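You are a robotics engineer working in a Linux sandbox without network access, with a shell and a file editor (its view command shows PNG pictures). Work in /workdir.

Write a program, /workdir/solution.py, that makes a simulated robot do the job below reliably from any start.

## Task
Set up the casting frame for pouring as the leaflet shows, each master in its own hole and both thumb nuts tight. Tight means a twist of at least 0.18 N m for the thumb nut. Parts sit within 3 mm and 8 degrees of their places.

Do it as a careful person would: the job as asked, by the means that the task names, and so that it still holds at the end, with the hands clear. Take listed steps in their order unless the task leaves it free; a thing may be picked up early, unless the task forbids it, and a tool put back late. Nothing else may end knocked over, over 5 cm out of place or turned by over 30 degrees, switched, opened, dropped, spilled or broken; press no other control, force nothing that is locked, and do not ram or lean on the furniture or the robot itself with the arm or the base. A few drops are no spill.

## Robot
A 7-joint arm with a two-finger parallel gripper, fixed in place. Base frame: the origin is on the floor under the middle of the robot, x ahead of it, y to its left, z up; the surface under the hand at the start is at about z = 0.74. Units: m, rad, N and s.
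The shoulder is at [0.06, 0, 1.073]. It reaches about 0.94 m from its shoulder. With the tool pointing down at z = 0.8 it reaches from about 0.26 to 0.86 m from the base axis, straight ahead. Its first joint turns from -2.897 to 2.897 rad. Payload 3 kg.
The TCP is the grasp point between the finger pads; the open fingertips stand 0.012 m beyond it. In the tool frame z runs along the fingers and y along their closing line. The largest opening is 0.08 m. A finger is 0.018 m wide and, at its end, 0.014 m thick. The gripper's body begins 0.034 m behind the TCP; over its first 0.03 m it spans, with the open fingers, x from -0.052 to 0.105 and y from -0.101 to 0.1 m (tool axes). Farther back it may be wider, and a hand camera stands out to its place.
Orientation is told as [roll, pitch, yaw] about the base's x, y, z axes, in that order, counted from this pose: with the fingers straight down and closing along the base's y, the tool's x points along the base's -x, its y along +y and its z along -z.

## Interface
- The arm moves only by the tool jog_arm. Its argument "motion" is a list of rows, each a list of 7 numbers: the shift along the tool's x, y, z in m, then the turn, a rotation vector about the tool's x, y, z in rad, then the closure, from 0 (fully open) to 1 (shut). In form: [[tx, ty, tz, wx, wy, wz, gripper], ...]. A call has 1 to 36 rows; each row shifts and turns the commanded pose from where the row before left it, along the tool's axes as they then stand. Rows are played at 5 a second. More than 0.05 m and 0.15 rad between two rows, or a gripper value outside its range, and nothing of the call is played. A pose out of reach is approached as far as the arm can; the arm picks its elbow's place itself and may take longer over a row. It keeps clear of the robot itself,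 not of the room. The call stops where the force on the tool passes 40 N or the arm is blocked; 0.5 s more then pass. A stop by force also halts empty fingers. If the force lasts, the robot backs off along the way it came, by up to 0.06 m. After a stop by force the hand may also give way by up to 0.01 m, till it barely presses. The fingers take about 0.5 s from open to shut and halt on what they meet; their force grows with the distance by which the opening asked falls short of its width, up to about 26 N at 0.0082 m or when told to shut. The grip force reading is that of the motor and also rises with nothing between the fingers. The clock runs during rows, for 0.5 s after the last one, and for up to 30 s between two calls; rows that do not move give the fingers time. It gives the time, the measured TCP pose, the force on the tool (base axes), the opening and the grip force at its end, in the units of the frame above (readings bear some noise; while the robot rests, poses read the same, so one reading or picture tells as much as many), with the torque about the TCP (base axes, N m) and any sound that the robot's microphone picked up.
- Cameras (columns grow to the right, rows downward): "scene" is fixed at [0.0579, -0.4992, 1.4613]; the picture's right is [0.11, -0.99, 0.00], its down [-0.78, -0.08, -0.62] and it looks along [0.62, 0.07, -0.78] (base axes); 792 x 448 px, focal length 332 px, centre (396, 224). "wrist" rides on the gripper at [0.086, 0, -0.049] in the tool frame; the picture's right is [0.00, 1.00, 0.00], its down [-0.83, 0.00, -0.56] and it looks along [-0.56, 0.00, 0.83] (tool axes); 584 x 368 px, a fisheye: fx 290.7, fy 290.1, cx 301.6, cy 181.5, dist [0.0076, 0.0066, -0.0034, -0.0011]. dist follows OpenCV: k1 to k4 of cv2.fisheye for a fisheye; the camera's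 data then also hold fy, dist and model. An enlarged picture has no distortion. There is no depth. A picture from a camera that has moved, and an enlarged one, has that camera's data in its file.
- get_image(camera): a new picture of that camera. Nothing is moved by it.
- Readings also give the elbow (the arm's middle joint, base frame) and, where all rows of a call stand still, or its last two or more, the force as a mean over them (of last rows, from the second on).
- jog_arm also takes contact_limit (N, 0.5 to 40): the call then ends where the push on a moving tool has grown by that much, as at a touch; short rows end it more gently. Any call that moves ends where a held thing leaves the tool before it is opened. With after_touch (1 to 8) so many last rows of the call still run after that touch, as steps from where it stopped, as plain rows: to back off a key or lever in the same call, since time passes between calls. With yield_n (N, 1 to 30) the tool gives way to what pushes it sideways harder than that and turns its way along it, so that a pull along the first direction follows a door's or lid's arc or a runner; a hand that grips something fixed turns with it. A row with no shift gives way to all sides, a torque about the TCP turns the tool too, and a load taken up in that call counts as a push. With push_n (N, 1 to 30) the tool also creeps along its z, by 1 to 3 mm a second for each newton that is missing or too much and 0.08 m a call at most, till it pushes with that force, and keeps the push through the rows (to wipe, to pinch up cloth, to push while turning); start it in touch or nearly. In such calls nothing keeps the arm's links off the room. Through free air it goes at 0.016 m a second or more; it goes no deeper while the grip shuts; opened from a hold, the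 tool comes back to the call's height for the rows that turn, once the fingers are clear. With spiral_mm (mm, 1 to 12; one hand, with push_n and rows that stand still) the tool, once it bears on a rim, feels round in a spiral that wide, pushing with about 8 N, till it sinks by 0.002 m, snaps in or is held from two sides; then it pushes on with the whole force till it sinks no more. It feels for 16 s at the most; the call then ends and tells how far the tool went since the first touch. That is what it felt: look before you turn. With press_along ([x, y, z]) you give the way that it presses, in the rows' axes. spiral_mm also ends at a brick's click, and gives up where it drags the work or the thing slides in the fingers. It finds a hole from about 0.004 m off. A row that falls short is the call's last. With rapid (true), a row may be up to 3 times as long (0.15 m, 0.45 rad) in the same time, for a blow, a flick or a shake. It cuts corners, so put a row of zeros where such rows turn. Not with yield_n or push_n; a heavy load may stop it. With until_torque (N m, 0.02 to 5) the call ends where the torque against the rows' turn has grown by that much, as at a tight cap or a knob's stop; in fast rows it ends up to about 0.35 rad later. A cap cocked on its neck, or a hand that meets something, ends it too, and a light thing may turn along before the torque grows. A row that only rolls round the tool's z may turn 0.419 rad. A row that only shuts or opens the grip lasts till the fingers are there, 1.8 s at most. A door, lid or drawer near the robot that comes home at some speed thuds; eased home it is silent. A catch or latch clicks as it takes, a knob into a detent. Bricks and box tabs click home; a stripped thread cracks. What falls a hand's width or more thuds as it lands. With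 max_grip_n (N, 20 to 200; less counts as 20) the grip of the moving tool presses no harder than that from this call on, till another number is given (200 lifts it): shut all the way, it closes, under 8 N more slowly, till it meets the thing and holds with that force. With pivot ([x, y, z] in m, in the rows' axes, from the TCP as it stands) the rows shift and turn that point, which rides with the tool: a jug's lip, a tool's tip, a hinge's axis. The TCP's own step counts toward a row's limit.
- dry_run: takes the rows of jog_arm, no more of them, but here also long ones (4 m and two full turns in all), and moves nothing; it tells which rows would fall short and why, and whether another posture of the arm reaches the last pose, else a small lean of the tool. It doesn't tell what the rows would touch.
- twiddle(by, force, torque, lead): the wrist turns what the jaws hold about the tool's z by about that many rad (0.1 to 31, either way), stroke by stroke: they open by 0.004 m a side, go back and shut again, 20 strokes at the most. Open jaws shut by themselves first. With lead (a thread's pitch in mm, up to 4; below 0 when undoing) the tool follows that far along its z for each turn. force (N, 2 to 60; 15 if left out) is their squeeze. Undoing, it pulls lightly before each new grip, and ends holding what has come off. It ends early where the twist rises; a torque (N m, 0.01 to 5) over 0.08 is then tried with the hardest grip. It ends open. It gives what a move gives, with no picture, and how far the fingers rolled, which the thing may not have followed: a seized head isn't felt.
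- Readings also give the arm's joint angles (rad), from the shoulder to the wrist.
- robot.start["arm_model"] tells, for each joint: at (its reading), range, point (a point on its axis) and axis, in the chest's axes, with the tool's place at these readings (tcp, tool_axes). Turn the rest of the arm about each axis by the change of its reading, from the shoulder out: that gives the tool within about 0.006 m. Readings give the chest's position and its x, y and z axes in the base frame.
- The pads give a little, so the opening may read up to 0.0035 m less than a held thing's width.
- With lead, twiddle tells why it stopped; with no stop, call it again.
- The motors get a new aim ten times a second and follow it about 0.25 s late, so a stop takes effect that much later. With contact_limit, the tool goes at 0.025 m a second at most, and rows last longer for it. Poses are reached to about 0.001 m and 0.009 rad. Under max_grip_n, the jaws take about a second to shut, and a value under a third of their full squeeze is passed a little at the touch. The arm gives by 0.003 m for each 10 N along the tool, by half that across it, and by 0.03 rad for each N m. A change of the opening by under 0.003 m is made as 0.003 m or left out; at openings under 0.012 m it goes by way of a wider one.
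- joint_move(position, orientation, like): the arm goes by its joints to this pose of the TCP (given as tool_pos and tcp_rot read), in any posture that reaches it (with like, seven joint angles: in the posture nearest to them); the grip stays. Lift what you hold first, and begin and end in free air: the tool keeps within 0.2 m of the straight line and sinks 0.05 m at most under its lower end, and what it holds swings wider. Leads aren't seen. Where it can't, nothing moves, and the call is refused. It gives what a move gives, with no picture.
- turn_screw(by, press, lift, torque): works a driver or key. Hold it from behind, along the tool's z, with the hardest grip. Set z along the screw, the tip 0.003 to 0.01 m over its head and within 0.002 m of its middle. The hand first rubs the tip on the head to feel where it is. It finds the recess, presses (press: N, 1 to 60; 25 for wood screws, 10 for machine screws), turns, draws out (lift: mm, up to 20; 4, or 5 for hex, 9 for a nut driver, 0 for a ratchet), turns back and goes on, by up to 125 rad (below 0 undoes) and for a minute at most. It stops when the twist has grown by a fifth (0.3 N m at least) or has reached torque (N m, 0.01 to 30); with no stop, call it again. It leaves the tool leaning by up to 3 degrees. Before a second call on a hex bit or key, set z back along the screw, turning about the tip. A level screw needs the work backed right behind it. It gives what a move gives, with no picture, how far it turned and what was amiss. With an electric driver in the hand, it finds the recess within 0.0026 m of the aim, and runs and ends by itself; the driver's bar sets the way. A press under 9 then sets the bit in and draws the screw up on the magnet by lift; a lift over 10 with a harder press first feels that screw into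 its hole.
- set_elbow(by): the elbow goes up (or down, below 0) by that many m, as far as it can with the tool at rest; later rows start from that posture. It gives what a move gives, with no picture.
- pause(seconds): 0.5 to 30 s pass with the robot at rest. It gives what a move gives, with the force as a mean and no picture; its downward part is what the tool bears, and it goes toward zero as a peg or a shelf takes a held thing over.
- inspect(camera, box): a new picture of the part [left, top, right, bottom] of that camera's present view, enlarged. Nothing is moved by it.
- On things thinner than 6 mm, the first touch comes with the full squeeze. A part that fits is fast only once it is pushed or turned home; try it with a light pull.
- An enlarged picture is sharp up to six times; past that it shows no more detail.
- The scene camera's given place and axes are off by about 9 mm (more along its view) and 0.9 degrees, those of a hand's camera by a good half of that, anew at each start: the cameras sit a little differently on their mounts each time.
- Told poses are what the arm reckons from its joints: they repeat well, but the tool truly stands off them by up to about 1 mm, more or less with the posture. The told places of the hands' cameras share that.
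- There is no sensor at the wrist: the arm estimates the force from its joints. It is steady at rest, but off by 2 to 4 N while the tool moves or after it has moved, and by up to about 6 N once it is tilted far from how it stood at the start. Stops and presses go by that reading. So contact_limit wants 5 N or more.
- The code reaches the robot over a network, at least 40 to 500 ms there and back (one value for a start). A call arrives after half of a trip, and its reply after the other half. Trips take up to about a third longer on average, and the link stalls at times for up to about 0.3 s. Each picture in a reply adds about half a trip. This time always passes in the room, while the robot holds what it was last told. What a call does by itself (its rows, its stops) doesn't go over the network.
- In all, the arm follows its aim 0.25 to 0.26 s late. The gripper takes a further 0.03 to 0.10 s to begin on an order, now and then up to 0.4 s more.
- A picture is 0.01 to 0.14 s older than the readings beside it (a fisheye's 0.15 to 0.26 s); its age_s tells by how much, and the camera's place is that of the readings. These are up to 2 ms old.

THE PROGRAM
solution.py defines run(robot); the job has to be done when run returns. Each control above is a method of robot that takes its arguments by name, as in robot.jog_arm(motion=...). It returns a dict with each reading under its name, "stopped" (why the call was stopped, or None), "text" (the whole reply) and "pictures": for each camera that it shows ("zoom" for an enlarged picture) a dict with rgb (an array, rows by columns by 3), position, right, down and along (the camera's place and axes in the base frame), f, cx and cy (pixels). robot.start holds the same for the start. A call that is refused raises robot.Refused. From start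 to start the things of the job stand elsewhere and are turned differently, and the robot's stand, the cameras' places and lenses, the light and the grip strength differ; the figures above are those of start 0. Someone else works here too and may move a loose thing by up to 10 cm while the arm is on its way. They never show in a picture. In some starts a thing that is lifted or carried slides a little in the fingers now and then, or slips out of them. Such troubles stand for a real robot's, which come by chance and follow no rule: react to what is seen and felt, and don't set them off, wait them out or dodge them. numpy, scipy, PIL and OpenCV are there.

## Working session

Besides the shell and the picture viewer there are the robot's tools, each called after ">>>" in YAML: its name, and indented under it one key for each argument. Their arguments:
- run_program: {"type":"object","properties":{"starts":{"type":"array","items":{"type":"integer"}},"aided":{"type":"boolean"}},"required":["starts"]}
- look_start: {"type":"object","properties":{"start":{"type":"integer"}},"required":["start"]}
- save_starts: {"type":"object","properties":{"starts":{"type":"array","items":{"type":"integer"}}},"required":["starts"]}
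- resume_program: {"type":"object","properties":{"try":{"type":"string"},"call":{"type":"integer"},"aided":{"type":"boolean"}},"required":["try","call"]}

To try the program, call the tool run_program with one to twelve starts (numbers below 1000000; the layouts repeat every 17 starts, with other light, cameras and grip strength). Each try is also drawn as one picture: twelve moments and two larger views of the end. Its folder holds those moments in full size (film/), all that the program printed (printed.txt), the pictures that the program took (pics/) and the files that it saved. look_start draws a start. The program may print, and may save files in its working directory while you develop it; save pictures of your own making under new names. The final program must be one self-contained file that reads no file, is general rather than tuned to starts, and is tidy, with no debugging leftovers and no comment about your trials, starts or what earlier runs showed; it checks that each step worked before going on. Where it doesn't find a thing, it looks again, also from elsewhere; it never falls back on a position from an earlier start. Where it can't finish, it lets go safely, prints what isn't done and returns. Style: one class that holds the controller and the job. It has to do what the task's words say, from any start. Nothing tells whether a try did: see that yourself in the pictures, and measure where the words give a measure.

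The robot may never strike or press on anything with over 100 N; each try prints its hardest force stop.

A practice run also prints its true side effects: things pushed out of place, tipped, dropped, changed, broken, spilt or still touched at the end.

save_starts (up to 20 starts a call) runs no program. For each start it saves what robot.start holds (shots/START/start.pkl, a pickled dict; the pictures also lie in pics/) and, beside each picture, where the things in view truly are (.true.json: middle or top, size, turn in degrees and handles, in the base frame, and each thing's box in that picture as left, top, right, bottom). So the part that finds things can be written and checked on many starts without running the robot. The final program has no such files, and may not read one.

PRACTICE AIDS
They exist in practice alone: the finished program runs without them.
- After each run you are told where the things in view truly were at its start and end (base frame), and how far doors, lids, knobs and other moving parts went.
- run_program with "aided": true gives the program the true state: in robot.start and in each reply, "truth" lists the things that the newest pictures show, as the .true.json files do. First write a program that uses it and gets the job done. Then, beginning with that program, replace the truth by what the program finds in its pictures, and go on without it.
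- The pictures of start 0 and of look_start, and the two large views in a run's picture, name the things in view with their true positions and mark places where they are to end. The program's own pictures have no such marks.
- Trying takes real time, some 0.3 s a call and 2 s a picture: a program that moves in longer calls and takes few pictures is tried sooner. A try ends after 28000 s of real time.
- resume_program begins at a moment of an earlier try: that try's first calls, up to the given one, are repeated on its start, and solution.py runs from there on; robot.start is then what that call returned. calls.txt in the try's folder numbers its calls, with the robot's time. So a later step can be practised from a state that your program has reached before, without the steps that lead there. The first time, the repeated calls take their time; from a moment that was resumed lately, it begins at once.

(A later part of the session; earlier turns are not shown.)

```bash
cd /workdir && cat src/f_plan.py
```

```text
    # ---- Planning grasps

    def relief(self, centre, without=None, margins=(2, 6), size=500):
        """Height maps in mm cells of all that stands around a point, widened by a tight and by a roomy margin."""
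        origin = np.r_[centre[:2] - size / 2 * MM, 0]
        heights = np.full((size, size), self.table, np.float32)
        if self.raised is not None:
            cells = (origin[:2] + np.stack(np.meshgrid(np.arange(size), np.arange(size)), -1) * MM - GRID[0, 0, :2]) / CELL
            heights += PLATE_TOP * self.look_up(self.raised, cells, 0)
        things = [(part.pose, part.kind.skin) for part in self.parts if part is not without and part is not self.held]
        for placed, points in [*things, (self.plate, PLATE_SKIN), (self.leaflet, LEAFLET.skin)]:
            if placed is not None:
                points = carry(placed, points)
                cells = np.round((points - origin)[:, :2] / MM).astype(int)
                inside = ((cells >= 0) & (cells < size)).all(1)
                np.maximum.at(heights, (cells[inside, 1], cells[inside, 0]), points[inside, 2].astype(np.float32))
        return origin, [cv2.dilate(heights, cv2.getStructuringElement(cv2.MORPH_ELLIPSE, (2 * margin + 1,) * 2))
                        for margin in margins]

    def clearance(self, points, relief):
        """How high the lowest of each row of points is over the tight and over the roomy map."""
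        origin, maps = relief
        columns, rows = np.moveaxis(np.clip(np.round((points - origin)[..., :2] / MM), 0, len(maps[0]) - 1).astype(int), -1, 0)
        return [(points[..., 2] - heights[rows, columns]).min(-1) for heights in maps]

    def hindrance(self, tools, openings, relief):
        """For hands that come straight down to these poses: 0 with room to spare, more if tight, infinite if they hit."""
        costs = np.zeros(len(tools))
        for first in range(0, len(tools), 200):
            some = slice(first, first + 200)
            points = (HAND + openings[some, None, None] * HAND_TRAVEL) @ tools[some, :3, :3].transpose(0, 2, 1) + tools[some, None, :3, 3]
            tight, roomy = self.clearance(points, relief)
            body = self.clearance(points[:, -len(BODY):], relief)[1]
            squeeze = np.interp(roomy / MM, (0, 1.2, 4), (1.2, 0.4, 0)) + np.interp(body / MM, (2, 9), (0.8, 0))
            costs[some] = np.where((tight > 1.2 * MM) & (body > 2 * MM), squeeze, np.inf)
        return costs

    def effort(self, tools, openings, relief):
        """The hindrance of these tool poses, with a cost for lean and for postures near the arm's limits."""
        costs = self.hindrance(tools, openings, relief)
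        free = np.flatnonzero(np.isfinite(costs) & (tools[:, 2, 2] < 0.1))
        costs[np.setdiff1d(np.arange(len(tools)), free)] = np.inf
        if len(free):
            angles, reached = self.postures(tools[free])
            _, _, axes, points = self.links(angles)
            for aside in -0.06, 0, 0.06:
                reached &= self.clearance(WRIST + (points + aside * axes)[:, 5:6], relief)[1] > 0
            strain = 0.25 * np.abs(angles[:, 6] + 0.3) + 2 * np.maximum(0, 1.0 - angles[:, 3]) + np.arccos(-tools[free, 2, 2].clip(-1, 1))
            costs[free] += np.where(reached, strain, np.inf)
        return costs

    @staticmethod
    def grasp(contact, yaw, pitch, depth, width, cost, lean=0.0, aside=0.0):
        """A grasp in a part's frame that meets the contact point this far beyond and beside the TCP."""
        tool = upright(contact, yaw) @ pose(turn=(0, pitch, 0)) @ pose(turn=(lean, 0, 0)) @ FINGERS_DOWN @ pose((aside, 0, -depth))
        return SimpleNamespace(tool=tool, contact=np.array(contact), width=width, cost=cost + abs(pitch) + 100 * abs(aside))

    @staticmethod
    def bulges(points):
        """Where pads that close along y would meet a figure squarely: the middle, the width and a cost for each place."""
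        found = []
        for level in np.arange(52, 6, -1.5) * MM:
            band = points[np.abs(points[:, 2] - level) < 4 * MM]
            if len(band) < 30:
                continue
            sinkings = [(side * band[:, 1]).max() - side * band[:, 1] for side in (1, -1)]
            left, right = (band[sinking < 0.3 * MM].mean(0) for sinking in sinkings)
            small, large = sorted((sinking < MM).sum() for sinking in sinkings)
            contact, width, skew = (left + right) / 2, left[1] - right[1], norm((left - right)[[0, 2]])
            if width > 10 * MM and skew < 0.3 * width and abs(contact[2] - level) < 2 * MM:
                doubtful = skew > 0.25 * width or large > 2.5 * small
                found.append((contact, width, 6 * skew / width + 6 * MM / width + 4 / small + 3 * doubtful))
        found.sort(key=lambda bulge: bulge[2] > 3)
        distinct = []
        for bulge in found:
            if all(abs(bulge[0][2] - other[0][2]) > 2.5 * MM for other in distinct):
                distinct.append(bulge)
        return distinct

    @staticmethod
    def fits_between(shape, grasp):
        """Whether nothing of a small part meets the fingers before the grasp's contact points do, or meets the palm."""
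        x, y, z = carry(inverse(grasp.tool), shape.skin).T
        between = (np.abs(x) < 10 * MM) & (z < 12.5 * MM)
        return z.min() > -31 * MM and (np.abs(y) - 5 * MM * (z < -7 * MM))[between].max() < grasp.width / 2 + 0.6 * MM

    def figure_grasps(self, shape, yaws, pitches, asides, depths, worst):
        """Grasps whose pads meet a master or a nut at two opposite bulges and nowhere else."""
        grasps = []
        for yaw in np.radians(yaws):
            bulges = self.bulges(carry(upright((0, 0, 0), -yaw * bool(shape.turns)), shape.skin))
            grasps += [self.grasp(carry(upright((0, 0, 0), yaw), contact), yaw, np.radians(pitch), depth * MM, width,
                                  cost + 0.06 * abs(depth - 3), aside=aside * MM)
                       for (contact, width, cost), pitch, aside, depth in product(bulges, pitches, asides, depths)
                       if cost < worst and contact[2] < shape.highest_grip]
        return [grasp for grasp in grasps if self.fits_between(shape, grasp)]

    def wall_grasps(self, shape):
        """Grasps by the faces at the top, and, for a wall that lies flat, by the long edges."""
        top, ways, end = 2 * shape.middle[2], (0, np.pi), (shape.radius - 6 * MM) // (9 * MM)
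        choices = product(np.arange(-end, end + 1) * 9 * MM, ways, np.radians(PITCHES), (0, 4 * MM), (0, -0.06, 0.06))
        return ([self.grasp((x, 0, top - 4 * MM), yaw, pitch, depth, 6 * MM, 25 * abs(x) + 100 * depth + 3 * abs(pitch) + 40 * abs(lean), lean)
                 for x, yaw, pitch, depth, lean in choices]
                + [self.grasp((x * MM, 0, top / 2), yaw, 0, 10.4 * MM, top, abs(x) / 30, lean)
                   for x, yaw, lean in product((0, -15, 15, -30, 30), ways, (-np.pi / 2, np.pi / 2))])

    def grasps(self, part):
        """The grasps for a part. For a small one that lies, they are those whose closing line is about level."""
        shape = part.kind
        level = round(np.degrees(np.arctan2(*part.pose[2, 1::-1]))) if shape.small and tilt_of(part.pose) > 0.5 else None
        if (part.name, level) not in self.known_grasps:
            if shape.family == "wall":
                grasps = self.wall_grasps(shape)
            elif shape.family == "bar":
                choices = product(np.arange(-45, 46, 15) * MM, (0, np.pi), np.radians(PITCHES[:7]), (7.5 * MM, 10 * MM))
                grasps = [self.grasp((x, 0, 6 * MM), yaw, pitch, depth, 20 * MM, 40 * abs(x) + 100 * depth) for x, yaw, pitch, depth in choices]
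            elif level is None:
                grasps = self.figure_grasps(shape, range(0, 360, 15), PITCHES, (0,), (2, 5, 7.5, 9), 3)
            else:
                grasps = [grasp for side in (1, -1) for grasp in self.figure_grasps(
                    shape, level + 90 - 90 * side + np.array([0, -7, 7]), side * np.arange(20, 161, 7), (0, -5.5, 5.5), (3, 7.5, 9.5), 9)]
            self.known_grasps[part.name, level] = grasps
        return self.known_grasps[part.name, level]

    def parking_spots(self, part):
        """Bare places on the table, within easy reach, the roomiest and nearest first."""
        bare = self.bare.copy()
        for other in self.parts:
            if other.pose is not None and other is not self.held:
                columns, rows = np.round((carry(other.pose, other.kind.skin) - GRID[0, 0])[:, :2].T / CELL).astype(int)
                bare[rows.clip(0, len(bare) - 1), columns.clip(0, bare.shape[1] - 1)] = 0
        room = cv2.distanceTransform(bare, cv2.DIST_L2, 5) * CELL
        distance = norm(GRID - SHOULDER)
        merit = np.minimum(room, 0.13) - 0.06 * norm((GRID - part.pose[:3, 3])[..., :2]) - 0.5 * np.maximum(np.abs(distance - 0.58) - 0.1, 0)
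        merit[(room < 35 * MM) | (distance < 0.36) | (distance > 0.76)] = -np.inf
        spots = []
        while len(spots) < 8 and np.isfinite(merit).any():
            spots.append(GRID[np.unravel_index(merit.argmax(), merit.shape)])
            merit[norm(GRID - spots[-1]) < 0.08] = -np.inf
        return spots

    def parking_poses(self, part, attitude):
        """For each parking spot, the poses in which a part would rest there in this attitude, turned all useful ways."""
        shape = part.kind
        attitude = pose(turn=turn_of(attitude)) @ pose(-shape.middle)
        lift = self.table - carry(attitude, shape.corners)[:, 2].min()
        for spot in self.parking_spots(part):
            poses = np.array([upright(spot + lift * UP, yaw) @ attitude for yaw in np.arange(24) * np.pi / 12])
            relief = self.relief(spot, part)
            points = np.array([carry(placed, shape.skin[::7]) for placed in poses])
            free = (self.clearance(points, relief)[1] > -MM) & self.look_up(self.bare, (points - GRID[0, 0])[..., :2] / CELL, 0).all(1)
            if free.any() and tilt_of(attitude) > 0.5:
                counts = self.righting_grasps(part, poses, relief) * free
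                free &= counts >= (0.8 if shape.small else 0.4) * counts.max()
            if free.any():
                yield poses[free], relief

    def righting_grasps(self, part, poses, relief):
        """For each pose of a part on its side, how many grasps from towards its top the arm could make."""
        grasps = [grasp for grasp in self.grasps(part) if grasp.tool[2, 2] < -0.3 and carry(poses[0] @ grasp.tool, HAND[::9])[:, 2].min() > self.table]
        grasps = grasps[::len(grasps) // 60 + 1]
        if not grasps:
            return np.zeros(len(poses))
        tools = np.array([placed @ grasp.tool for placed in poses for grasp in grasps])
        costs = self.effort(tools, np.tile([grasp.width + RELEASE for grasp in grasps], len(poses)), relief)
        return np.isfinite(costs).reshape(len(poses), -1).sum(1)

    def best_pairing(self, grasps, costs, goals, relief):
        """The cheapest grasp and goal with which the hand has room at the goal, or None."""
        order = np.argsort(costs)[:np.isfinite(costs).sum()]
        batch = max(1, 500 // len(goals))
        for first in range(0, len(order), batch):
            some = order[first:first + batch]
            tools = np.array([goal @ grasps[index].tool for index in some for goal in goals])
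            openings = np.repeat([grasps[index].width + RELEASE for index in some], len(goals))
            totals = self.effort(tools, openings, relief).reshape(len(some), -1) + costs[some, None]
            if np.isfinite(totals).any():
                row, column = np.unravel_index(totals.argmin(), totals.shape)
                return grasps[some[row]], goals[column]
        return None

    def grasp_costs(self, part):
        """What each grasp costs where the part is now; those like one that was tried before cost more."""
        grasps = self.grasps(part)
        tools, widths = np.array([grasp.tool for grasp in grasps]), np.array([grasp.width for grasp in grasps])
        overhang = 16 * MM * np.tan(np.arcsin(min(abs(part.pose[2, 1]), 0.85))) * (part.kind.family == "wall")
        openings = np.minimum(widths + RELEASE + MM + 2 * overhang, 0.08)
        costs = self.effort(part.pose @ tools, openings, self.relief(part.pose[:3, 3])) + [grasp.cost for grasp in grasps]
        for tried in part.tried:
            near = norm(np.array([grasp.contact for grasp in grasps]) - tried.contact) < 3 * MM
            costs += 0.4 * (near & (np.abs(tools[:, :3, 1] @ tried.tool[:3, 1]) > 0.93))
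        return costs

    def plan_placing(self, part, costs):
        """A grasp that suits both where the part is and its place in the frame, with that place; or None."""
        shape, grasps, place = part.kind, self.grasps(part), self.plate @ part.place
        twins = np.array([place @ upright((0, 0, 0), spin) for spin in np.linspace(0, 2 * np.pi, shape.turns or 24, endpoint=False)])
        steep = np.array([-grasp.tool[2, 2] for grasp in grasps]) > (0.99 if shape.family == "nut" else 0.8)
        return self.best_pairing(grasps, np.where(steep, costs, np.inf), twins, self.relief(place[:3, 3], part))

    def rests(self, part):
        """The attitudes in which a part may be set down, best first, each with the swivel between the pads that it takes."""
        axis = part.pose[:3, 2]
        yield np.eye(4), 0
        if part.kind.small:
            yield from ((np.eye(4), swivel) for swivel in np.radians([12, 24, 35]))
        if part.kind.family == "wall" and abs(part.pose[2, 1]) > 0.7:
            yield pose(turn=(0, np.pi / 2, 0)), 0
        if part.kind.small and tilt_of(part.pose) > 1.85:
            hinge = np.cross(axis + 1e-3 * part.pose[:3, 0], UP)
            yield pose(turn=hinge / norm(hinge) * (tilt_of(part.pose) - 1.72)) @ part.pose, 0
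        yield part.pose, 0

    def swivelled(self, grasp, angle):
        """What becomes of a grasp when the part's top swivels towards the hand by this angle."""
        turn = -np.sign(grasp.tool[2, 0]) * angle * grasp.tool[:3, 1]
        return SimpleNamespace(tool=about(grasp.contact, turn) @ grasp.tool, width=grasp.width, first=grasp)

    def plan_parking(self, part, grasps, costs):
        """A grasp and the pose at a roomy spot in which the part is to meet the table; or None."""
        grasps, costs = [grasp for grasp, cost in zip(grasps, costs) if np.isfinite(cost)], costs[np.isfinite(costs)]
        for attitude, swivel in self.rests(part):
            ends = [self.swivelled(grasp, swivel) for grasp in grasps]
            allowed = [carry(pose(turn=turn_of(attitude)), -end.tool[:3, 2])[2] > -0.1
                       and (swivel == 0 or self.fits_between(part.kind, end)) for end in ends]
            for poses, relief in islice(self.parking_poses(part, attitude), 4 * any(allowed)):
                pairing = self.best_pairing(ends, np.where(allowed, costs, np.inf), poses, relief)
                if pairing:
                    end, goal = pairing
                    return end.first, goal @ end.tool @ inverse(end.first.tool)
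        return None

    def free_run(self, points, way, centre, without, longest):
        """How far these points of a thing can slide this way, short of running into something. They may graze it."""
        origin, (heights,) = self.relief(centre, without, margins=(1,))
        cores = origin, [cv2.erode(heights, np.ones((5, 5))) - 2 * MM]
        runs = np.arange(0, longest + 7 * MM, 2 * MM)
        inside = self.clearance((points + runs[:, None, None] * way)[:, :, None], cores)[0] < 0
        blocked = (inside & ~inside[0]).any(1)
        return runs[blocked.argmax()] - 6 * MM if blocked.any() else longest

    def hooks(self, points, middle, yaw, opening, lowest):
        """Poses of the fingers just behind these points of a thing, from which they would draw it along a heading."""
        along, across, height = carry(inverse(upright((*middle[:2], self.table), yaw)), points).T
        hooks = []
        for aside, lift, pitch in product(np.arange(-120, 121, 15) * MM if opening else [0], np.arange(lowest, height.max(), 4 * MM),
                                          np.radians(PITCHES[::2])):
            met = (np.abs(across - aside) < opening / 2 + 14 * MM) & (height > lift + 2 * MM)
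            if met.any():
                behind = ((height - lift) * np.tan(pitch) - along)[met].max() + 7 * MM
                edge = carry(upright((*middle[:2], self.table), yaw), (-behind, aside, lift))
                hooks += [self.grasp(edge, yaw + turn, side * pitch, 12 * MM, opening, 20 * abs(aside) + 80 * lift, aside=side * 9 * MM)
                          for side, turn in ((1, 0), (-1, np.pi))]
        return hooks

    def plan_raking(self, part):
        """A pose behind a loose part, the pull that draws it nearer and into the open, and the fingers' opening; or None.

        The bar on its side is hooked high, so that it tips over.
        """
        shape = part.kind
        if tilt_of(part.pose) < 0.2 and part.pose[2, 3] > self.table + 3 * MM:
            return None
        tipping = shape.family == "bar" and abs(part.pose[2, 1]) > 0.7
        middle, points = carry(part.pose, shape.middle), carry(part.pose, shape.skin[::len(shape.skin) // 1500 + 1])
        everything, others = self.relief(middle), self.relief(middle, part)
        bare = others[1][0] < self.table + MM
        room = np.minimum((ndimage.distance_transform_edt(bare) - ndimage.distance_transform_edt(~bare)) * MM, 0.04)
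        pulls = []
        for yaw in yaw_of(part.pose) + np.radians((90, 270) if tipping else np.arange(0, 360, 15 if shape.small else 90)):
            run = self.free_run(points, heading(yaw), middle, part, 50 * MM)
            ends = points + run * heading(yaw)
            merit = self.look_up(room, (ends - others[0])[:, :2] / MM, 0).mean() - max(0, abs(polar(ends.mean(0))[1] - 0.58) - 0.12)
            if run > 12 * MM:
                pulls.append((merit, yaw, (run + 7 * MM) * heading(yaw)))
        for _, yaw, pull in sorted(pulls, key=lambda pull: -pull[0])[:len(pulls) // 2 + 1]:
            opening = RAKE * (np.ptp(points @ heading(yaw + np.pi / 2)) > 0.1)
            hooks = self.hooks(points, middle, yaw, opening, (14 if tipping else 3) * MM)
            tools, openings = np.array([hook.tool for hook in hooks]), np.full(len(hooks), opening)
            costs = self.effort(tools, openings, everything) + [hook.cost for hook in hooks]
            for share in 0.2, 0.4, 0.6, 0.8, 1:
                costs += self.hindrance(shifted(tools, share * pull), openings, others) / 5
            if np.isfinite(costs).any():
                return tools[costs.argmin()], pull, opening
        return None

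    def sliding_route(self, part):
        """The shifts, in steps of a centimetre, by which a wall that lies gets to where it can be grasped by its edges."""
        shape, middle = part.kind, carry(part.pose, part.kind.middle)
        flat = (upright((*middle[:2], self.table + 3 * MM), yaw_of(part.pose))
                @ pose(turn=(np.sign(part.pose[2, 1]) * np.pi / 2, 0, 0)) @ pose(-shape.middle))
        shifts = np.stack(np.meshgrid(*[np.arange(-30, 31) * 10 * MM] * 2, [0]), -1)[:, :, 0]
        relief = self.relief(middle, part, size=900)
        overlap = (self.clearance((carry(flat, shape.skin[::47]) + shifts[:, :, None])[..., None, :], relief)[0] < -MM).mean(-1)
        distance = norm((middle + shifts - SHOULDER)[..., :2])
        tolls = np.where(overlap < overlap[30, 30] + 0.015, 1 + 100 * overlap + 100 * np.maximum(0, distance - 0.75), np.inf)
        totals = np.where(norm(shifts) < MM, 0, np.inf)
        for _ in range(70):
            totals = np.minimum(totals, ndimage.minimum_filter(totals, 3) + tolls)
        ends = np.isfinite(totals) & (overlap == 0) & (norm(shifts) > 15 * MM) & (np.abs(distance - 0.58) < 0.2)
        ends &= self.look_up(cv2.dilate(self.bare, np.ones((19, 19))), (middle + shifts - GRID[0, 0])[..., :2] / CELL, 0) > 0
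        tools = np.array([flat @ grasp.tool for grasp in self.grasps(part) if (flat @ grasp.tool)[2, 2] < -0.99])
        for maps, cell in product((self.relief(middle, part, (9, 9), 900), relief), np.argwhere(ends)[np.argsort(totals[ends])]):
            if np.isfinite(self.effort(shifted(tools, shifts[tuple(cell)]), np.full(len(tools), 0.08), maps)).sum() >= 3:
                route, totals = [], np.pad(totals, 1, constant_values=np.inf)
                while totals[tuple(cell + 1)] > 0:
                    route.append(shifts[tuple(cell)])
                    cell = cell + np.unravel_index(totals[cell[0]:cell[0] + 3, cell[1]:cell[1] + 3].argmin(), (3, 3)) - 1
                return route[::-1]
        return []

    def plan_dragging(self, part):
        """A pose of the parted fingertips over a wall that lies, and the shifts along which they are to slide it; or None."""
        shape, route = part.kind, self.sliding_route(part)
        middle = carry(part.pose, shape.middle)
        choices = product((0, -0.4 * shape.radius, 0.4 * shape.radius), (6 * MM, 10 * MM, 14 * MM), np.arange(8) * np.pi / 4, np.radians(PITCHES[:5]))
        presses = [self.grasp(middle + x * part.pose[:3, 0] + lift * UP, yaw_of(part.pose) + yaw, pitch, 12 * MM, RAKE / 2,
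                              30 * abs(x) + 20 * lift + 0.3 * abs(np.cos(yaw))) for x, lift, yaw, pitch in choices]
        tools, openings = np.array([press.tool for press in presses]), np.full(len(presses), RAKE / 2)
        costs = self.effort(tools, openings, self.relief(middle)) + [press.cost for press in presses]
        others = self.relief(middle, part, size=900)
        for count in range(2, len(route) + 2, 2):
            further = costs + self.effort(shifted(tools, route[:count][-1]), openings, others) / len(route)
            if not np.isfinite(further).any():
                route = route[:count - 2]
                break
            costs = further
        return (tools[costs.argmin()], route) if route else None
```

```bash
cd /workdir && cat src/g_job.py
```

```text
    # ---- Moving

    def move(self, path, **options):
        """A jog that must not be stopped."""
        stopped = self.jog(path, **options)
        self.check_hold()
        if stopped:
            raise Setback(f"the arm was stopped: {stopped}")

    def check_hold(self):
        if self.held is not None:
            part, part.pose = self.held, self.tool() @ self.in_hand
            if self.reading["width"] < 2.5 * MM or "left the tool" in (self.reading["stopped"] or ""):
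                self.held = part.pose = None
                raise Setback(f"the {part.name} slipped out of the fingers")

    def cruising_height(self, *tools):
        """The TCP's height at which the hand and its load, turned like these poses or as now, pass over studs and parts."""
        points = HAND if self.held is None else np.vstack([HAND, carry(self.in_hand, self.held.kind.corners)])
        hanging = max(-(points @ tool[2, :3]).min() for tool in (self.tool(), *tools))
        tops = [carry(part.pose, part.kind.corners)[:, 2].max() for part in self.parts if part.pose is not None and part is not self.held]
        return max([self.table + STUD_TOP, *tops]) + 25 * MM + max(hanging, 30 * MM)

    def travel(self, goal):
        """Goes up, round the base and down to a pose in free air."""
        start, end = to_course(self.tool()), to_course(goal)
        courses = [start, start.copy(), end.copy(), end]
        height = self.cruising_height(*map(from_course, np.linspace(start, end, 9)))
        for course in courses[1:3]:
            course[2] = max(course[2], height)
        if abs(end[0] - start[0]) > 0.12 or abs(end[5] - start[5]) > 0.3:
            courses[2:2] = [np.minimum(course, [9, 0.72 - 0.2 * np.sin(max(course[4], 0)), 9, 9, 9, 9]) for course in courses[1:3]]
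        path = []
        for a, b in zip(courses, courses[1:]):
            length = abs(b[0] - a[0]) * max(a[1], b[1]) + norm((b - a)[1:3])
            count = int(np.ceil(max(length, (abs(b[5] - a[5] + b[0] - a[0]) + norm((b - a)[3:5])) / 3.2) / 0.04))
            path += [from_course(a + (b - a) * (index + 1) / count) for index in range(count)]
        self.move(path, rest=2)
        for remedy in "jog", "joints", "jog":
            miss = inverse(goal) @ self.tool()
            if norm(miss[:3, 3]) < 4 * MM and norm(turn_of(miss)) < 0.03:
                break
            if remedy == "jog":
                self.move([goal], step=0.02, rest=2)
            else:
                self.change_posture(goal)

    def change_posture(self, goal):
        """Reaches a pose by the joints, high over the table, in the usual posture."""
        high = shifted(goal, max(0, self.cruising_height(goal) + 0.05 - goal[2, 3]) * UP)
        self.jog([shifted(self.tool(), max(0, high[2, 3] - self.tool()[2, 3]) * UP)])
        try:
            self.reading = self.robot.joint_move(
                position=high[:3, 3].tolist(), like=self.postures([high])[0][0].tolist(),
                orientation=Rotation.from_matrix((high @ FINGERS_DOWN)[:3, :3]).as_euler("xyz").tolist())
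        except self.robot.Refused:
            raise Setback("a pose is out of the arm's reach") from None

    def lower(self, goal, limit=8):
        """Comes straight down to a pose, mending its line on the way. Tells whether it touched something."""
        for height, step in (25 * MM, 10 * MM), (7 * MM, 4 * MM), (2 * MM, 2 * MM), (0, 1 * MM):
            above = self.tool()[2, 3] - goal[2, 3]
            if above > height + MM or height == 0:
                path = [shifted(goal, max(height, above - 3 * MM) * UP), shifted(goal, height * UP)]
                stopped = self.jog(path, step=step, contact_limit=limit)
                self.check_hold()
                if stopped:
                    return True
        return False

    def rise(self, by):
        self.move([shifted(self.tool(), by * UP)], step=0.012)

    def withdraw(self):
        self.rise(max(0, self.cruising_height() - self.tool()[2, 3]))

    # ---- Handling

    def open_around(self, tool, width):
        """Opens the fingers beyond a width, as far as there is room at this pose."""
        openings = np.minimum(width + np.array([22, 16, 12, 30, 40, 50, 60, 8]) * MM, 0.08)
        costs = self.hindrance(np.array([tool] * len(openings)), openings, self.relief(tool[:3, 3]))
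        self.set_opening(openings[costs.argmin() if np.isfinite(costs).any() else -1])

    def pick(self, part, grasp):
        """Checks from just above that the part is still there, grips it and lifts it."""
        shape, tool = part.kind, part.pose @ grasp.tool
        self.open_around(tool, grasp.width)
        top = carry(part.pose, shape.corners)[:, 2].max()
        self.travel(shifted(tool, (top + 45 * MM - tool[2, 3]) * UP))
        point = carry(part.pose, shape.middle)
        view = self.snap(point, shape.radius + 15 * MM)
        placed, score = self.fit(shape, [view], [self.cover(view, point, part)], part.pose, (0.7, 0.7, 0.1, 0.1, 0.1, 0.5), coarse=(3,))
        if score < 0.3:
            self.lose(part, "has been moved")
        if self.lower(placed @ grasp.tool) and (self.tool() - placed @ grasp.tool)[2, 3] > 2 * MM:
            raise Setback(f"the hand met something on its way to the {part.name}")
        part.tried.append(grasp)
        self.set_opening(0, max_grip_n=GRIP)
        self.jog([], rest=2)
        if abs(self.reading["width"] + MM - grasp.width) > 4 * MM:
            self.set_opening(max(self.reading["width"], grasp.width) + RELEASE)
            self.lose(part, "is not between the fingers as it should be")
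        self.held, self.contact, self.tight = part, grasp.contact, False
        self.in_hand = self.gripped = self.settled(shape, inverse(self.tool()) @ placed)
        stopped = self.jog([shifted(self.tool(), 16 * MM * UP)], step=4 * MM, contact_limit=25)
        self.check_hold()
        if stopped:
            self.release()
            raise Setback(f"the {part.name} does not come free")

    def settled(self, shape, in_hand):
        """A part's pose in the hand once the pads have centred it and squared its flat faces."""
        if not shape.small:
            across = in_hand[:3, np.abs(in_hand[1, :3]).argmax()]
            in_hand = about(carry(in_hand, self.contact), np.cross(across, [0, np.sign(across[1]), 0])) @ in_hand
        return shifted(in_hand, [0, -carry(in_hand, self.contact)[1], 0])

    def measure_held(self):
        """Measures how the part sits in the fingers: much as it was gripped, unless it has plainly slid."""
        part, shape = self.held, self.held.kind
        point = carry(self.tool() @ self.in_hand, shape.middle)
        view = self.snap(point, shape.radius + 12 * MM) if shape.small else self.snap()
        cover, gripped = self.cover(view, point, part), view.tool @ self.gripped
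        if shape.small and self.share_in_view(view, cover, part) < 0.5 * self.share_in_view(view, self.hand_cover(view), part):
            return
        frame = view.tool @ pose(carry(self.gripped, self.contact))
        placed, score = self.fit(shape, [view], [cover], gripped, SMALL_IN_HAND if shape.small else FLAT_IN_HAND, frame, coarse=())
        for drop in (0, 6 * MM) if shape.small and score < 0.85 else ():
            slid, better = self.fit(shape, [view], [cover], shifted(gripped, -drop * UP), SLID_IN_HAND, frame)
            if better > score + 0.1:
                placed, score = slid, better - 0.08
                self.gripped = inverse(view.tool) @ slid
        if shape.small and score < 0.35:
            raise Setback(f"the {part.name} does not sit in the fingers as it should")
        self.in_hand, part.pose = inverse(view.tool) @ placed, placed

    def release(self):
        """Opens a little, so that the part comes to rest between the fingers, and only then wider."""
        self.held.pose, self.held = self.tool() @ self.in_hand, None
        width = self.reading["width"]
        self.set_opening(width + RELEASE)
        self.jog([], rest=2)
        self.open_around(self.tool(), width)
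        self.withdraw()

    def holding_pose(self, goal):
        """The tool's pose for the held part at a goal."""
        shape = self.held.kind
        return (goal if shape.turns else self.nearest_twin(shape, goal, self.tool() @ self.in_hand)) @ inverse(self.in_hand)

    def has_room(self, tool):
        """Whether the hand, as wide open as its load lets it be, fits at this pose."""
        relief = self.relief(tool[:3, 3], margins=(1, 1))
        return np.isfinite(self.effort(shifted(tool, 2 * MM * UP)[None], np.array([self.reading["width"] + 4 * MM]), relief)[0])

    def set_down(self, goal, checked=True):
        """Puts the held part on the table."""
        self.travel(shifted(goal @ inverse(self.in_hand), 30 * MM * UP))
        if checked:
            self.measure_held()
        tool = goal @ inverse(self.in_hand)
        if checked and not self.has_room(tool):
            raise Setback(f"the hand has no room with the {self.held.name} as it is held")
        if not self.lower(shifted(tool, 3 * MM * UP)):
            self.jog([shifted(tool, -4 * MM * UP)], step=0.7 * MM, contact_limit=5)
        if self.held.kind.small and 0.1 < tilt_of(goal) < 0.7:
            self.stand_up()
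        self.release()

    def stand_up(self):
        """Presses the held part, which leans, on the table and draws it upright: it swivels between the pads."""
        tool, corners = self.tool(), self.held.kind.corners
        angle = np.arctan2(tool[2, 0], tool[2, 2]) - np.arctan2(self.in_hand[0, 2], self.in_hand[2, 2])
        leaning = tool @ self.in_hand
        self.in_hand = about(carry(self.in_hand, self.contact), (0, angle, 0)) @ self.in_hand
        standing = tool @ self.in_hand
        draw = (leaning - standing)[:3, 3]
        draw[2] = carry(leaning, corners)[:, 2].min() - carry(standing, corners)[:, 2].min()
        pressed = shifted(tool, -PRESS * UP)
        self.move([pressed, shifted(pressed, draw), shifted(tool, draw)], step=MM, rest=1)

    def insert(self, goal):
        """Lines the held part up with the plate by sight and lowers it home, trying a little aside where it is stopped."""
        part, place = self.held, inverse(self.plate) @ goal
        entry, slack, push, stride = INSERTIONS.get(part.name, INSERTIONS["master"])
        self.travel(shifted(goal @ inverse(self.in_hand), (max(entry, 40 * MM) + 25 * MM) * UP))
        self.measure_held()
        if not self.track_plate([self.snap(self.plate[:3, 3], 0.2)]):
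            raise Setback("the plate is not where it was")
        if not self.has_room(self.holding_pose(self.plate @ place)):
            raise Setback(f"the hand has no room with the {part.name} as it is held")
        for aside in ASIDE:
            if self.lower(shifted(self.holding_pose(self.plate @ place), (entry + 5 * MM) * UP)):
                self.rise(8 * MM)
            self.measure_held()
            self.track_plate([self.snap(self.plate[:3, 3], 0.2)])
            tool = self.holding_pose(self.plate @ place)
            tool = shifted(tool, aside @ [stride * np.cross(UP, tool[:3, 1]), tool[:3, 1] * [1, 1, 0]])
            if not self.lower(shifted(tool, (entry + MM) * UP), push):
                self.jog([shifted(tool, -8 * MM * UP)], step=1.2 * MM, contact_limit=push)
                self.check_hold()
            if part.pose[2, 3] - (self.plate @ place)[2, 3] < slack:
                return
            self.rise(max(8 * MM, (self.plate @ place)[2, 3] + entry + 9 * MM - part.pose[2, 3]))
        raise Setback(f"the {part.name} does not go home")

    def sight_nut(self, nut):
        """Measures a nut on its stud. Gives the pose in which the upright hand, rolled as now, grips it."""
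        view = self.snap(carry(nut.pose, nut.kind.middle), 30 * MM)
        placed, score = self.fit(nut.kind, [view], [self.hand_cover(view)], pose(nut.pose[:3, 3]), (1.5, 1.5, 2, 1, 1, 1), coarse=(4, 2))
        if score < 0.5:
            nut.done = False
            raise Setback("a thumb nut is not seen on its stud")
        nut.pose = placed
        return upright(placed[:3, 3] + 16 * MM * UP, yaw_of(view.tool @ FINGERS_DOWN)) @ FINGERS_DOWN

    def straddle(self, nut):
        """Brings the open fingers down round a nut on its stud."""
        self.withdraw()
        self.set_opening(NUT_OPENING)
        self.travel(upright(nut.pose[:3, 3] + 45 * MM * UP, polar(nut.pose[:3, 3])[0]) @ FINGERS_DOWN)
        if self.lower(self.sight_nut(nut)):
            raise Setback("the hand met something on its way to a thumb nut")

    def run_down(self, nut):
        """Runs a nut to just over its seat: any further, and it would tip the bar while the other end is free."""
        self.straddle(nut)
        for _ in range(8):
            self.move([self.sight_nut(nut)], step=2 * MM, rest=1)
            gap = nut.pose[2, 3] - (self.plate @ nut.place)[2, 3]
            if gap < 1.6 * MM:
                return
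            turn = min(12, (gap - 1.1 * MM) / LEAD * 2 * np.pi)
            self.reading = self.robot.twiddle(by=float(turn), force=15, torque=TIGHT, lead=LEAD / MM)
            jammed = self.reading["stopped"]
            self.set_opening(NUT_OPENING)
            if jammed and gap < 2.5 * MM:
                return
        raise Setback("a thumb nut does not run down its stud")

    def twist_nut(self):
        """Turns the nut between the fingers with the hardest grip, which slips once the nut is tight, and tries it.

        Tells whether the nut then stood the torque at once.
        """
        def rolled(*angles):
            return [centred @ upright((0, 0, 0), angle) for angle in angles]

        centred = self.tool()
        self.move(rolled(-1.3), rest=1)
        self.set_opening(0, max_grip_n=200)
        self.move(rolled(1.2), rest=1)
        self.set_opening(NUT_OPENING)
        self.move(rolled(-0.6, -0.45), rest=1)
        self.set_opening(0)
        stopped = self.jog(rolled(0.25), step=5 * MM, until_torque=TIGHT) or ""
        self.set_opening(NUT_OPENING)
        return "torque" in stopped

    def tighten_nuts(self):
        """Runs both nuts down and twists them by turns: often enough to close their gaps, and till both stand the torque."""
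        nuts = [part for part in self.parts if part.kind.family == "nut"]
        for nut in nuts:
            self.run_down(nut)
        for count in range(1, 9):
            firm = []
            for nut in nuts:
                self.straddle(nut)
                firm.append(self.twist_nut())
            if all(firm) and count >= 3:
                self.tight = True
                return self.withdraw()
        raise Unfinished("the thumb nuts do not stand the torque")

    def rake(self, tool, pull, opening):
        """Sets the fingers down at a pose and draws what stands before them along the table."""
        self.set_opening(opening)
        self.travel(shifted(tool, 60 * MM * UP))
        if self.lower(tool):
            raise Setback("the hand met something on its way down")
        self.jog([shifted(tool, pull)], step=4 * MM, contact_limit=25)
        self.move([shifted(self.tool(), -5 * MM * pull / norm(pull))], step=2 * MM)
        self.withdraw()

    def drag(self, tool, route):
        """Presses the fingertips on what lies under this pose and slides it along the table."""
        self.set_opening(RAKE / 2)
        self.travel(shifted(tool, 60 * MM * UP))
        if not self.lower(tool):
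            self.jog([shifted(tool, -15 * MM * UP)], step=MM, contact_limit=6)
        self.jog([shifted(self.tool(), shift) for shift in route], step=5 * MM, push_n=10, press_along=(-tool[2, :3]).tolist())
        self.withdraw()

    # ---- The job

    def is_home(self, part):
        """Whether a part sits at its place; for a nut it is enough to be on its stud."""
        miss = inverse(self.nearest_twin(part.kind, self.plate @ part.place, part.pose)) @ part.pose
        x, y, z = carry(miss, part.kind.middle) - part.kind.middle
        aside, above, turned = {"nut": (6, 12, 15), "master": (2.6, 2, 6)}.get(part.kind.family, (2.6, 2, 4))
        return np.hypot(x, y) < aside * MM and -4 * MM < z < above * MM and norm(turn_of(miss)) < np.radians(turned)

    def empty_hand(self):
        """Lifts the hand clear, and sets what it holds down on the table, even if the fingers get there first."""
        self.jog([shifted(self.tool(), max(0, self.cruising_height() - self.tool()[2, 3]) * UP)], step=0.012)
        self.check_hold()
        for short in (2 * MM, 8 * MM, 20 * MM) if self.held is not None else ():
            grasp = SimpleNamespace(tool=inverse(self.in_hand) @ pose(-short * UP), contact=self.contact, width=self.reading["width"] + 2 * MM)
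            pairing = self.plan_parking(self.held, [grasp], np.zeros(1))
            if pairing:
                self.set_down(pairing[1], checked=False)
                break
        if self.held is not None:
            raise Unfinished(f"there is no room to set the {self.held.name} down")
        self.set_opening(0.08)

    def draw_plate_near(self):
        """Tows the plate a little by its near stud, if the far stud is beyond the upright hand's reach."""
        near, far = sorted(carry(self.plate, block((-106, 106), (0,), (84,))), key=lambda stud: polar(stud)[1])
        way = (near - far) / norm(near - far)
        if polar(far)[1] < UPRIGHT_REACH + 8 * MM:
            return
        rim = carry(self.plate, block(np.sign(way @ self.plate[:3, 0]) * np.array([134]), np.arange(-70, 71, 2), (8,)))
        wanted = (polar(far)[1] - UPRIGHT_REACH) / max(-way @ heading(polar(far)[0]), 0.3)
        run = self.free_run(rim, way, near, None, min(wanted, 40 * MM - self.plate_drawn))
        tool = upright(near - 22 * MM * way, np.arctan2(way[1], way[0])) @ FINGERS_DOWN
        tools = np.array([tool, tool @ upright((0, 0, 0), np.pi)])
        costs = self.effort(tools, np.zeros(2), self.relief(near))
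        if run > 5 * MM and np.isfinite(costs).any():
            self.plate_drawn += run
            self.rake(tools[costs.argmin()], (run + 9 * MM) * way, 0)
            self.move_plate(shifted(self.plate, run * way))
            if not self.track_plate(self.close_ups(carry(self.plate, PLATE_TOP * UP), 0.14, None)):
                raise Setback("the plate is not where it was drawn to")

    def make_way(self, part, costs):
        """Parks a part for a new grasp, or parks a neighbour that is in the way, or draws the part into the open."""
        def distance(other):
            return norm(carry(part.pose, part.kind.skin) - carry(other.pose, other.kind.middle)).min()

        if self.park(part, costs):
            return
        flat = part.kind.family == "wall" and abs(part.pose[2, 1]) > 0.7
        drawing = self.plan_dragging(part) if flat else self.plan_raking(part)
        neighbours = [other for other in self.parts if not other.done and other.pose is not None and other is not part
                      and distance(other) < 0.07 and (part.kind.small and other.kind.small or not drawing)]
        for other in sorted(neighbours, key=distance):
            self.locate(other)
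            if self.park(other, self.grasp_costs(other)):
                return
        if not drawing:
            raise Setback(f"there is no way to grasp the {part.name}")
        (self.drag if flat else self.rake)(*drawing)
        part.pose, self.unsure = shifted(part.pose, drawing[1][-1] if flat else drawing[1]), True

    def park(self, part, costs):
        """Takes a part to a roomy spot. Tells whether there was a way to."""
        pairing = self.plan_parking(part, self.grasps(part), costs)
        if pairing:
            self.pick(part, pairing[0])
            self.set_down(pairing[1])
        return bool(pairing)

    def advance(self, part):
        """Measures a part, and either finds it at its place or takes it one move further."""
        part.moves += 1
        if part.moves > MOST_MOVES:
            raise Unfinished(f"the {part.name} could not be put in its place")
        if part.pose is None:
            raise Setback(f"the {part.name} was not found")
        if part.step < 3:
            self.draw_plate_near()
        self.locate(part)
        part.done = self.is_home(part)
        if part.done:
            return
        costs = self.grasp_costs(part)
        pairing = self.plan_placing(part, costs)
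        if pairing is None:
            return self.make_way(part, costs)
        self.pick(part, pairing[0])
        self.insert(pairing[1])
        self.release()

    def review(self):
        """Looks the frame over and takes back as not done what is plainly in view but not at its place.

        From the short walls on, each step's parts lock in all earlier ones, and vouch for them by being at their places.
        """
        views = self.close_ups(carry(self.plate, 50 * MM * UP), 0.13, None)
        if not self.track_plate(views):
            raise Setback("the plate is not where it was")
        done = [part for part in self.parts if part.done]
        latest = max((part.step for part in done), default=0)
        for part in [part for part in done if part.step == latest or latest < 3]:
            covers = [self.cover(view, carry(part.pose, part.kind.middle), part) for view in views]
            if sum(self.share_in_view(view, hidden, part) > 0.6 for view, hidden in zip(views, covers)) > 1:
                start = self.nearest_twin(part.kind, self.plate @ part.place, part.pose)
                start = shifted(start, (part.kind.family == "nut") * (part.pose - start)[2, 3] * UP)
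                placed, score = self.fit(part.kind, views, covers, start, (1.5, 1.5, 1.5, 1, 1, 2), coarse=(3,))
                part.pose = placed if score > 0.4 else part.pose
                part.done = score > 0.4 and self.is_home(part)

    def proceed(self):
        """Does what the job needs next. Tells whether the job is finished."""
        if self.unsure:
            self.empty_hand()
            self.survey()
            self.unsure, self.reviewed = False, -1 if any(part.done for part in self.parts) else 1
        part = next((part for part in self.parts if not part.done), None)
        progress = len(STEPS) + self.tight if part is None else part.step
        if progress > self.reviewed:
            self.review()
            self.reviewed = max(progress, 1)
        elif part is not None:
            self.advance(part)
        elif not self.tight:
            self.tighten_nuts()
        else:
            return True
        return False

    def stand_clear(self):
        """Lets go of what is still held, on the table if there is room, and lifts the open hand."""
        try:
            self.empty_hand()
        except (Setback, Unfinished):
            if self.held is not None:
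                self.jog([shifted(self.tool(), (self.table - self.tool()[2, 3]) * UP)], step=4 * MM, contact_limit=6)
                self.held = None
                self.set_opening(self.reading["width"] + RELEASE)
        self.jog([shifted(self.tool(), max(0, self.table + 0.22 - self.tool()[2, 3]) * UP)], step=0.012, rest=2)

    def work(self):
        try:
            for _ in range(MOST_SETBACKS):
                try:
                    while not self.proceed():
                        pass
                    print("The casting frame is set up.")
                    break
                except Setback as setback:
                    print(f"Trying again: {setback}.")
                    self.unsure = True
            else:
                raise Unfinished("there were too many setbacks")
        except Unfinished as reason:
            left = [f"placing the {part.name}" for part in self.parts if not part.done] + ["tightening the nuts"] * (not self.tight)
            print(f"Stopped, since {reason}. Not done: {', '.join(left) or 'the last check'}.")
        self.stand_clear()


def run(robot):
    FrameSetter(robot).work()
```

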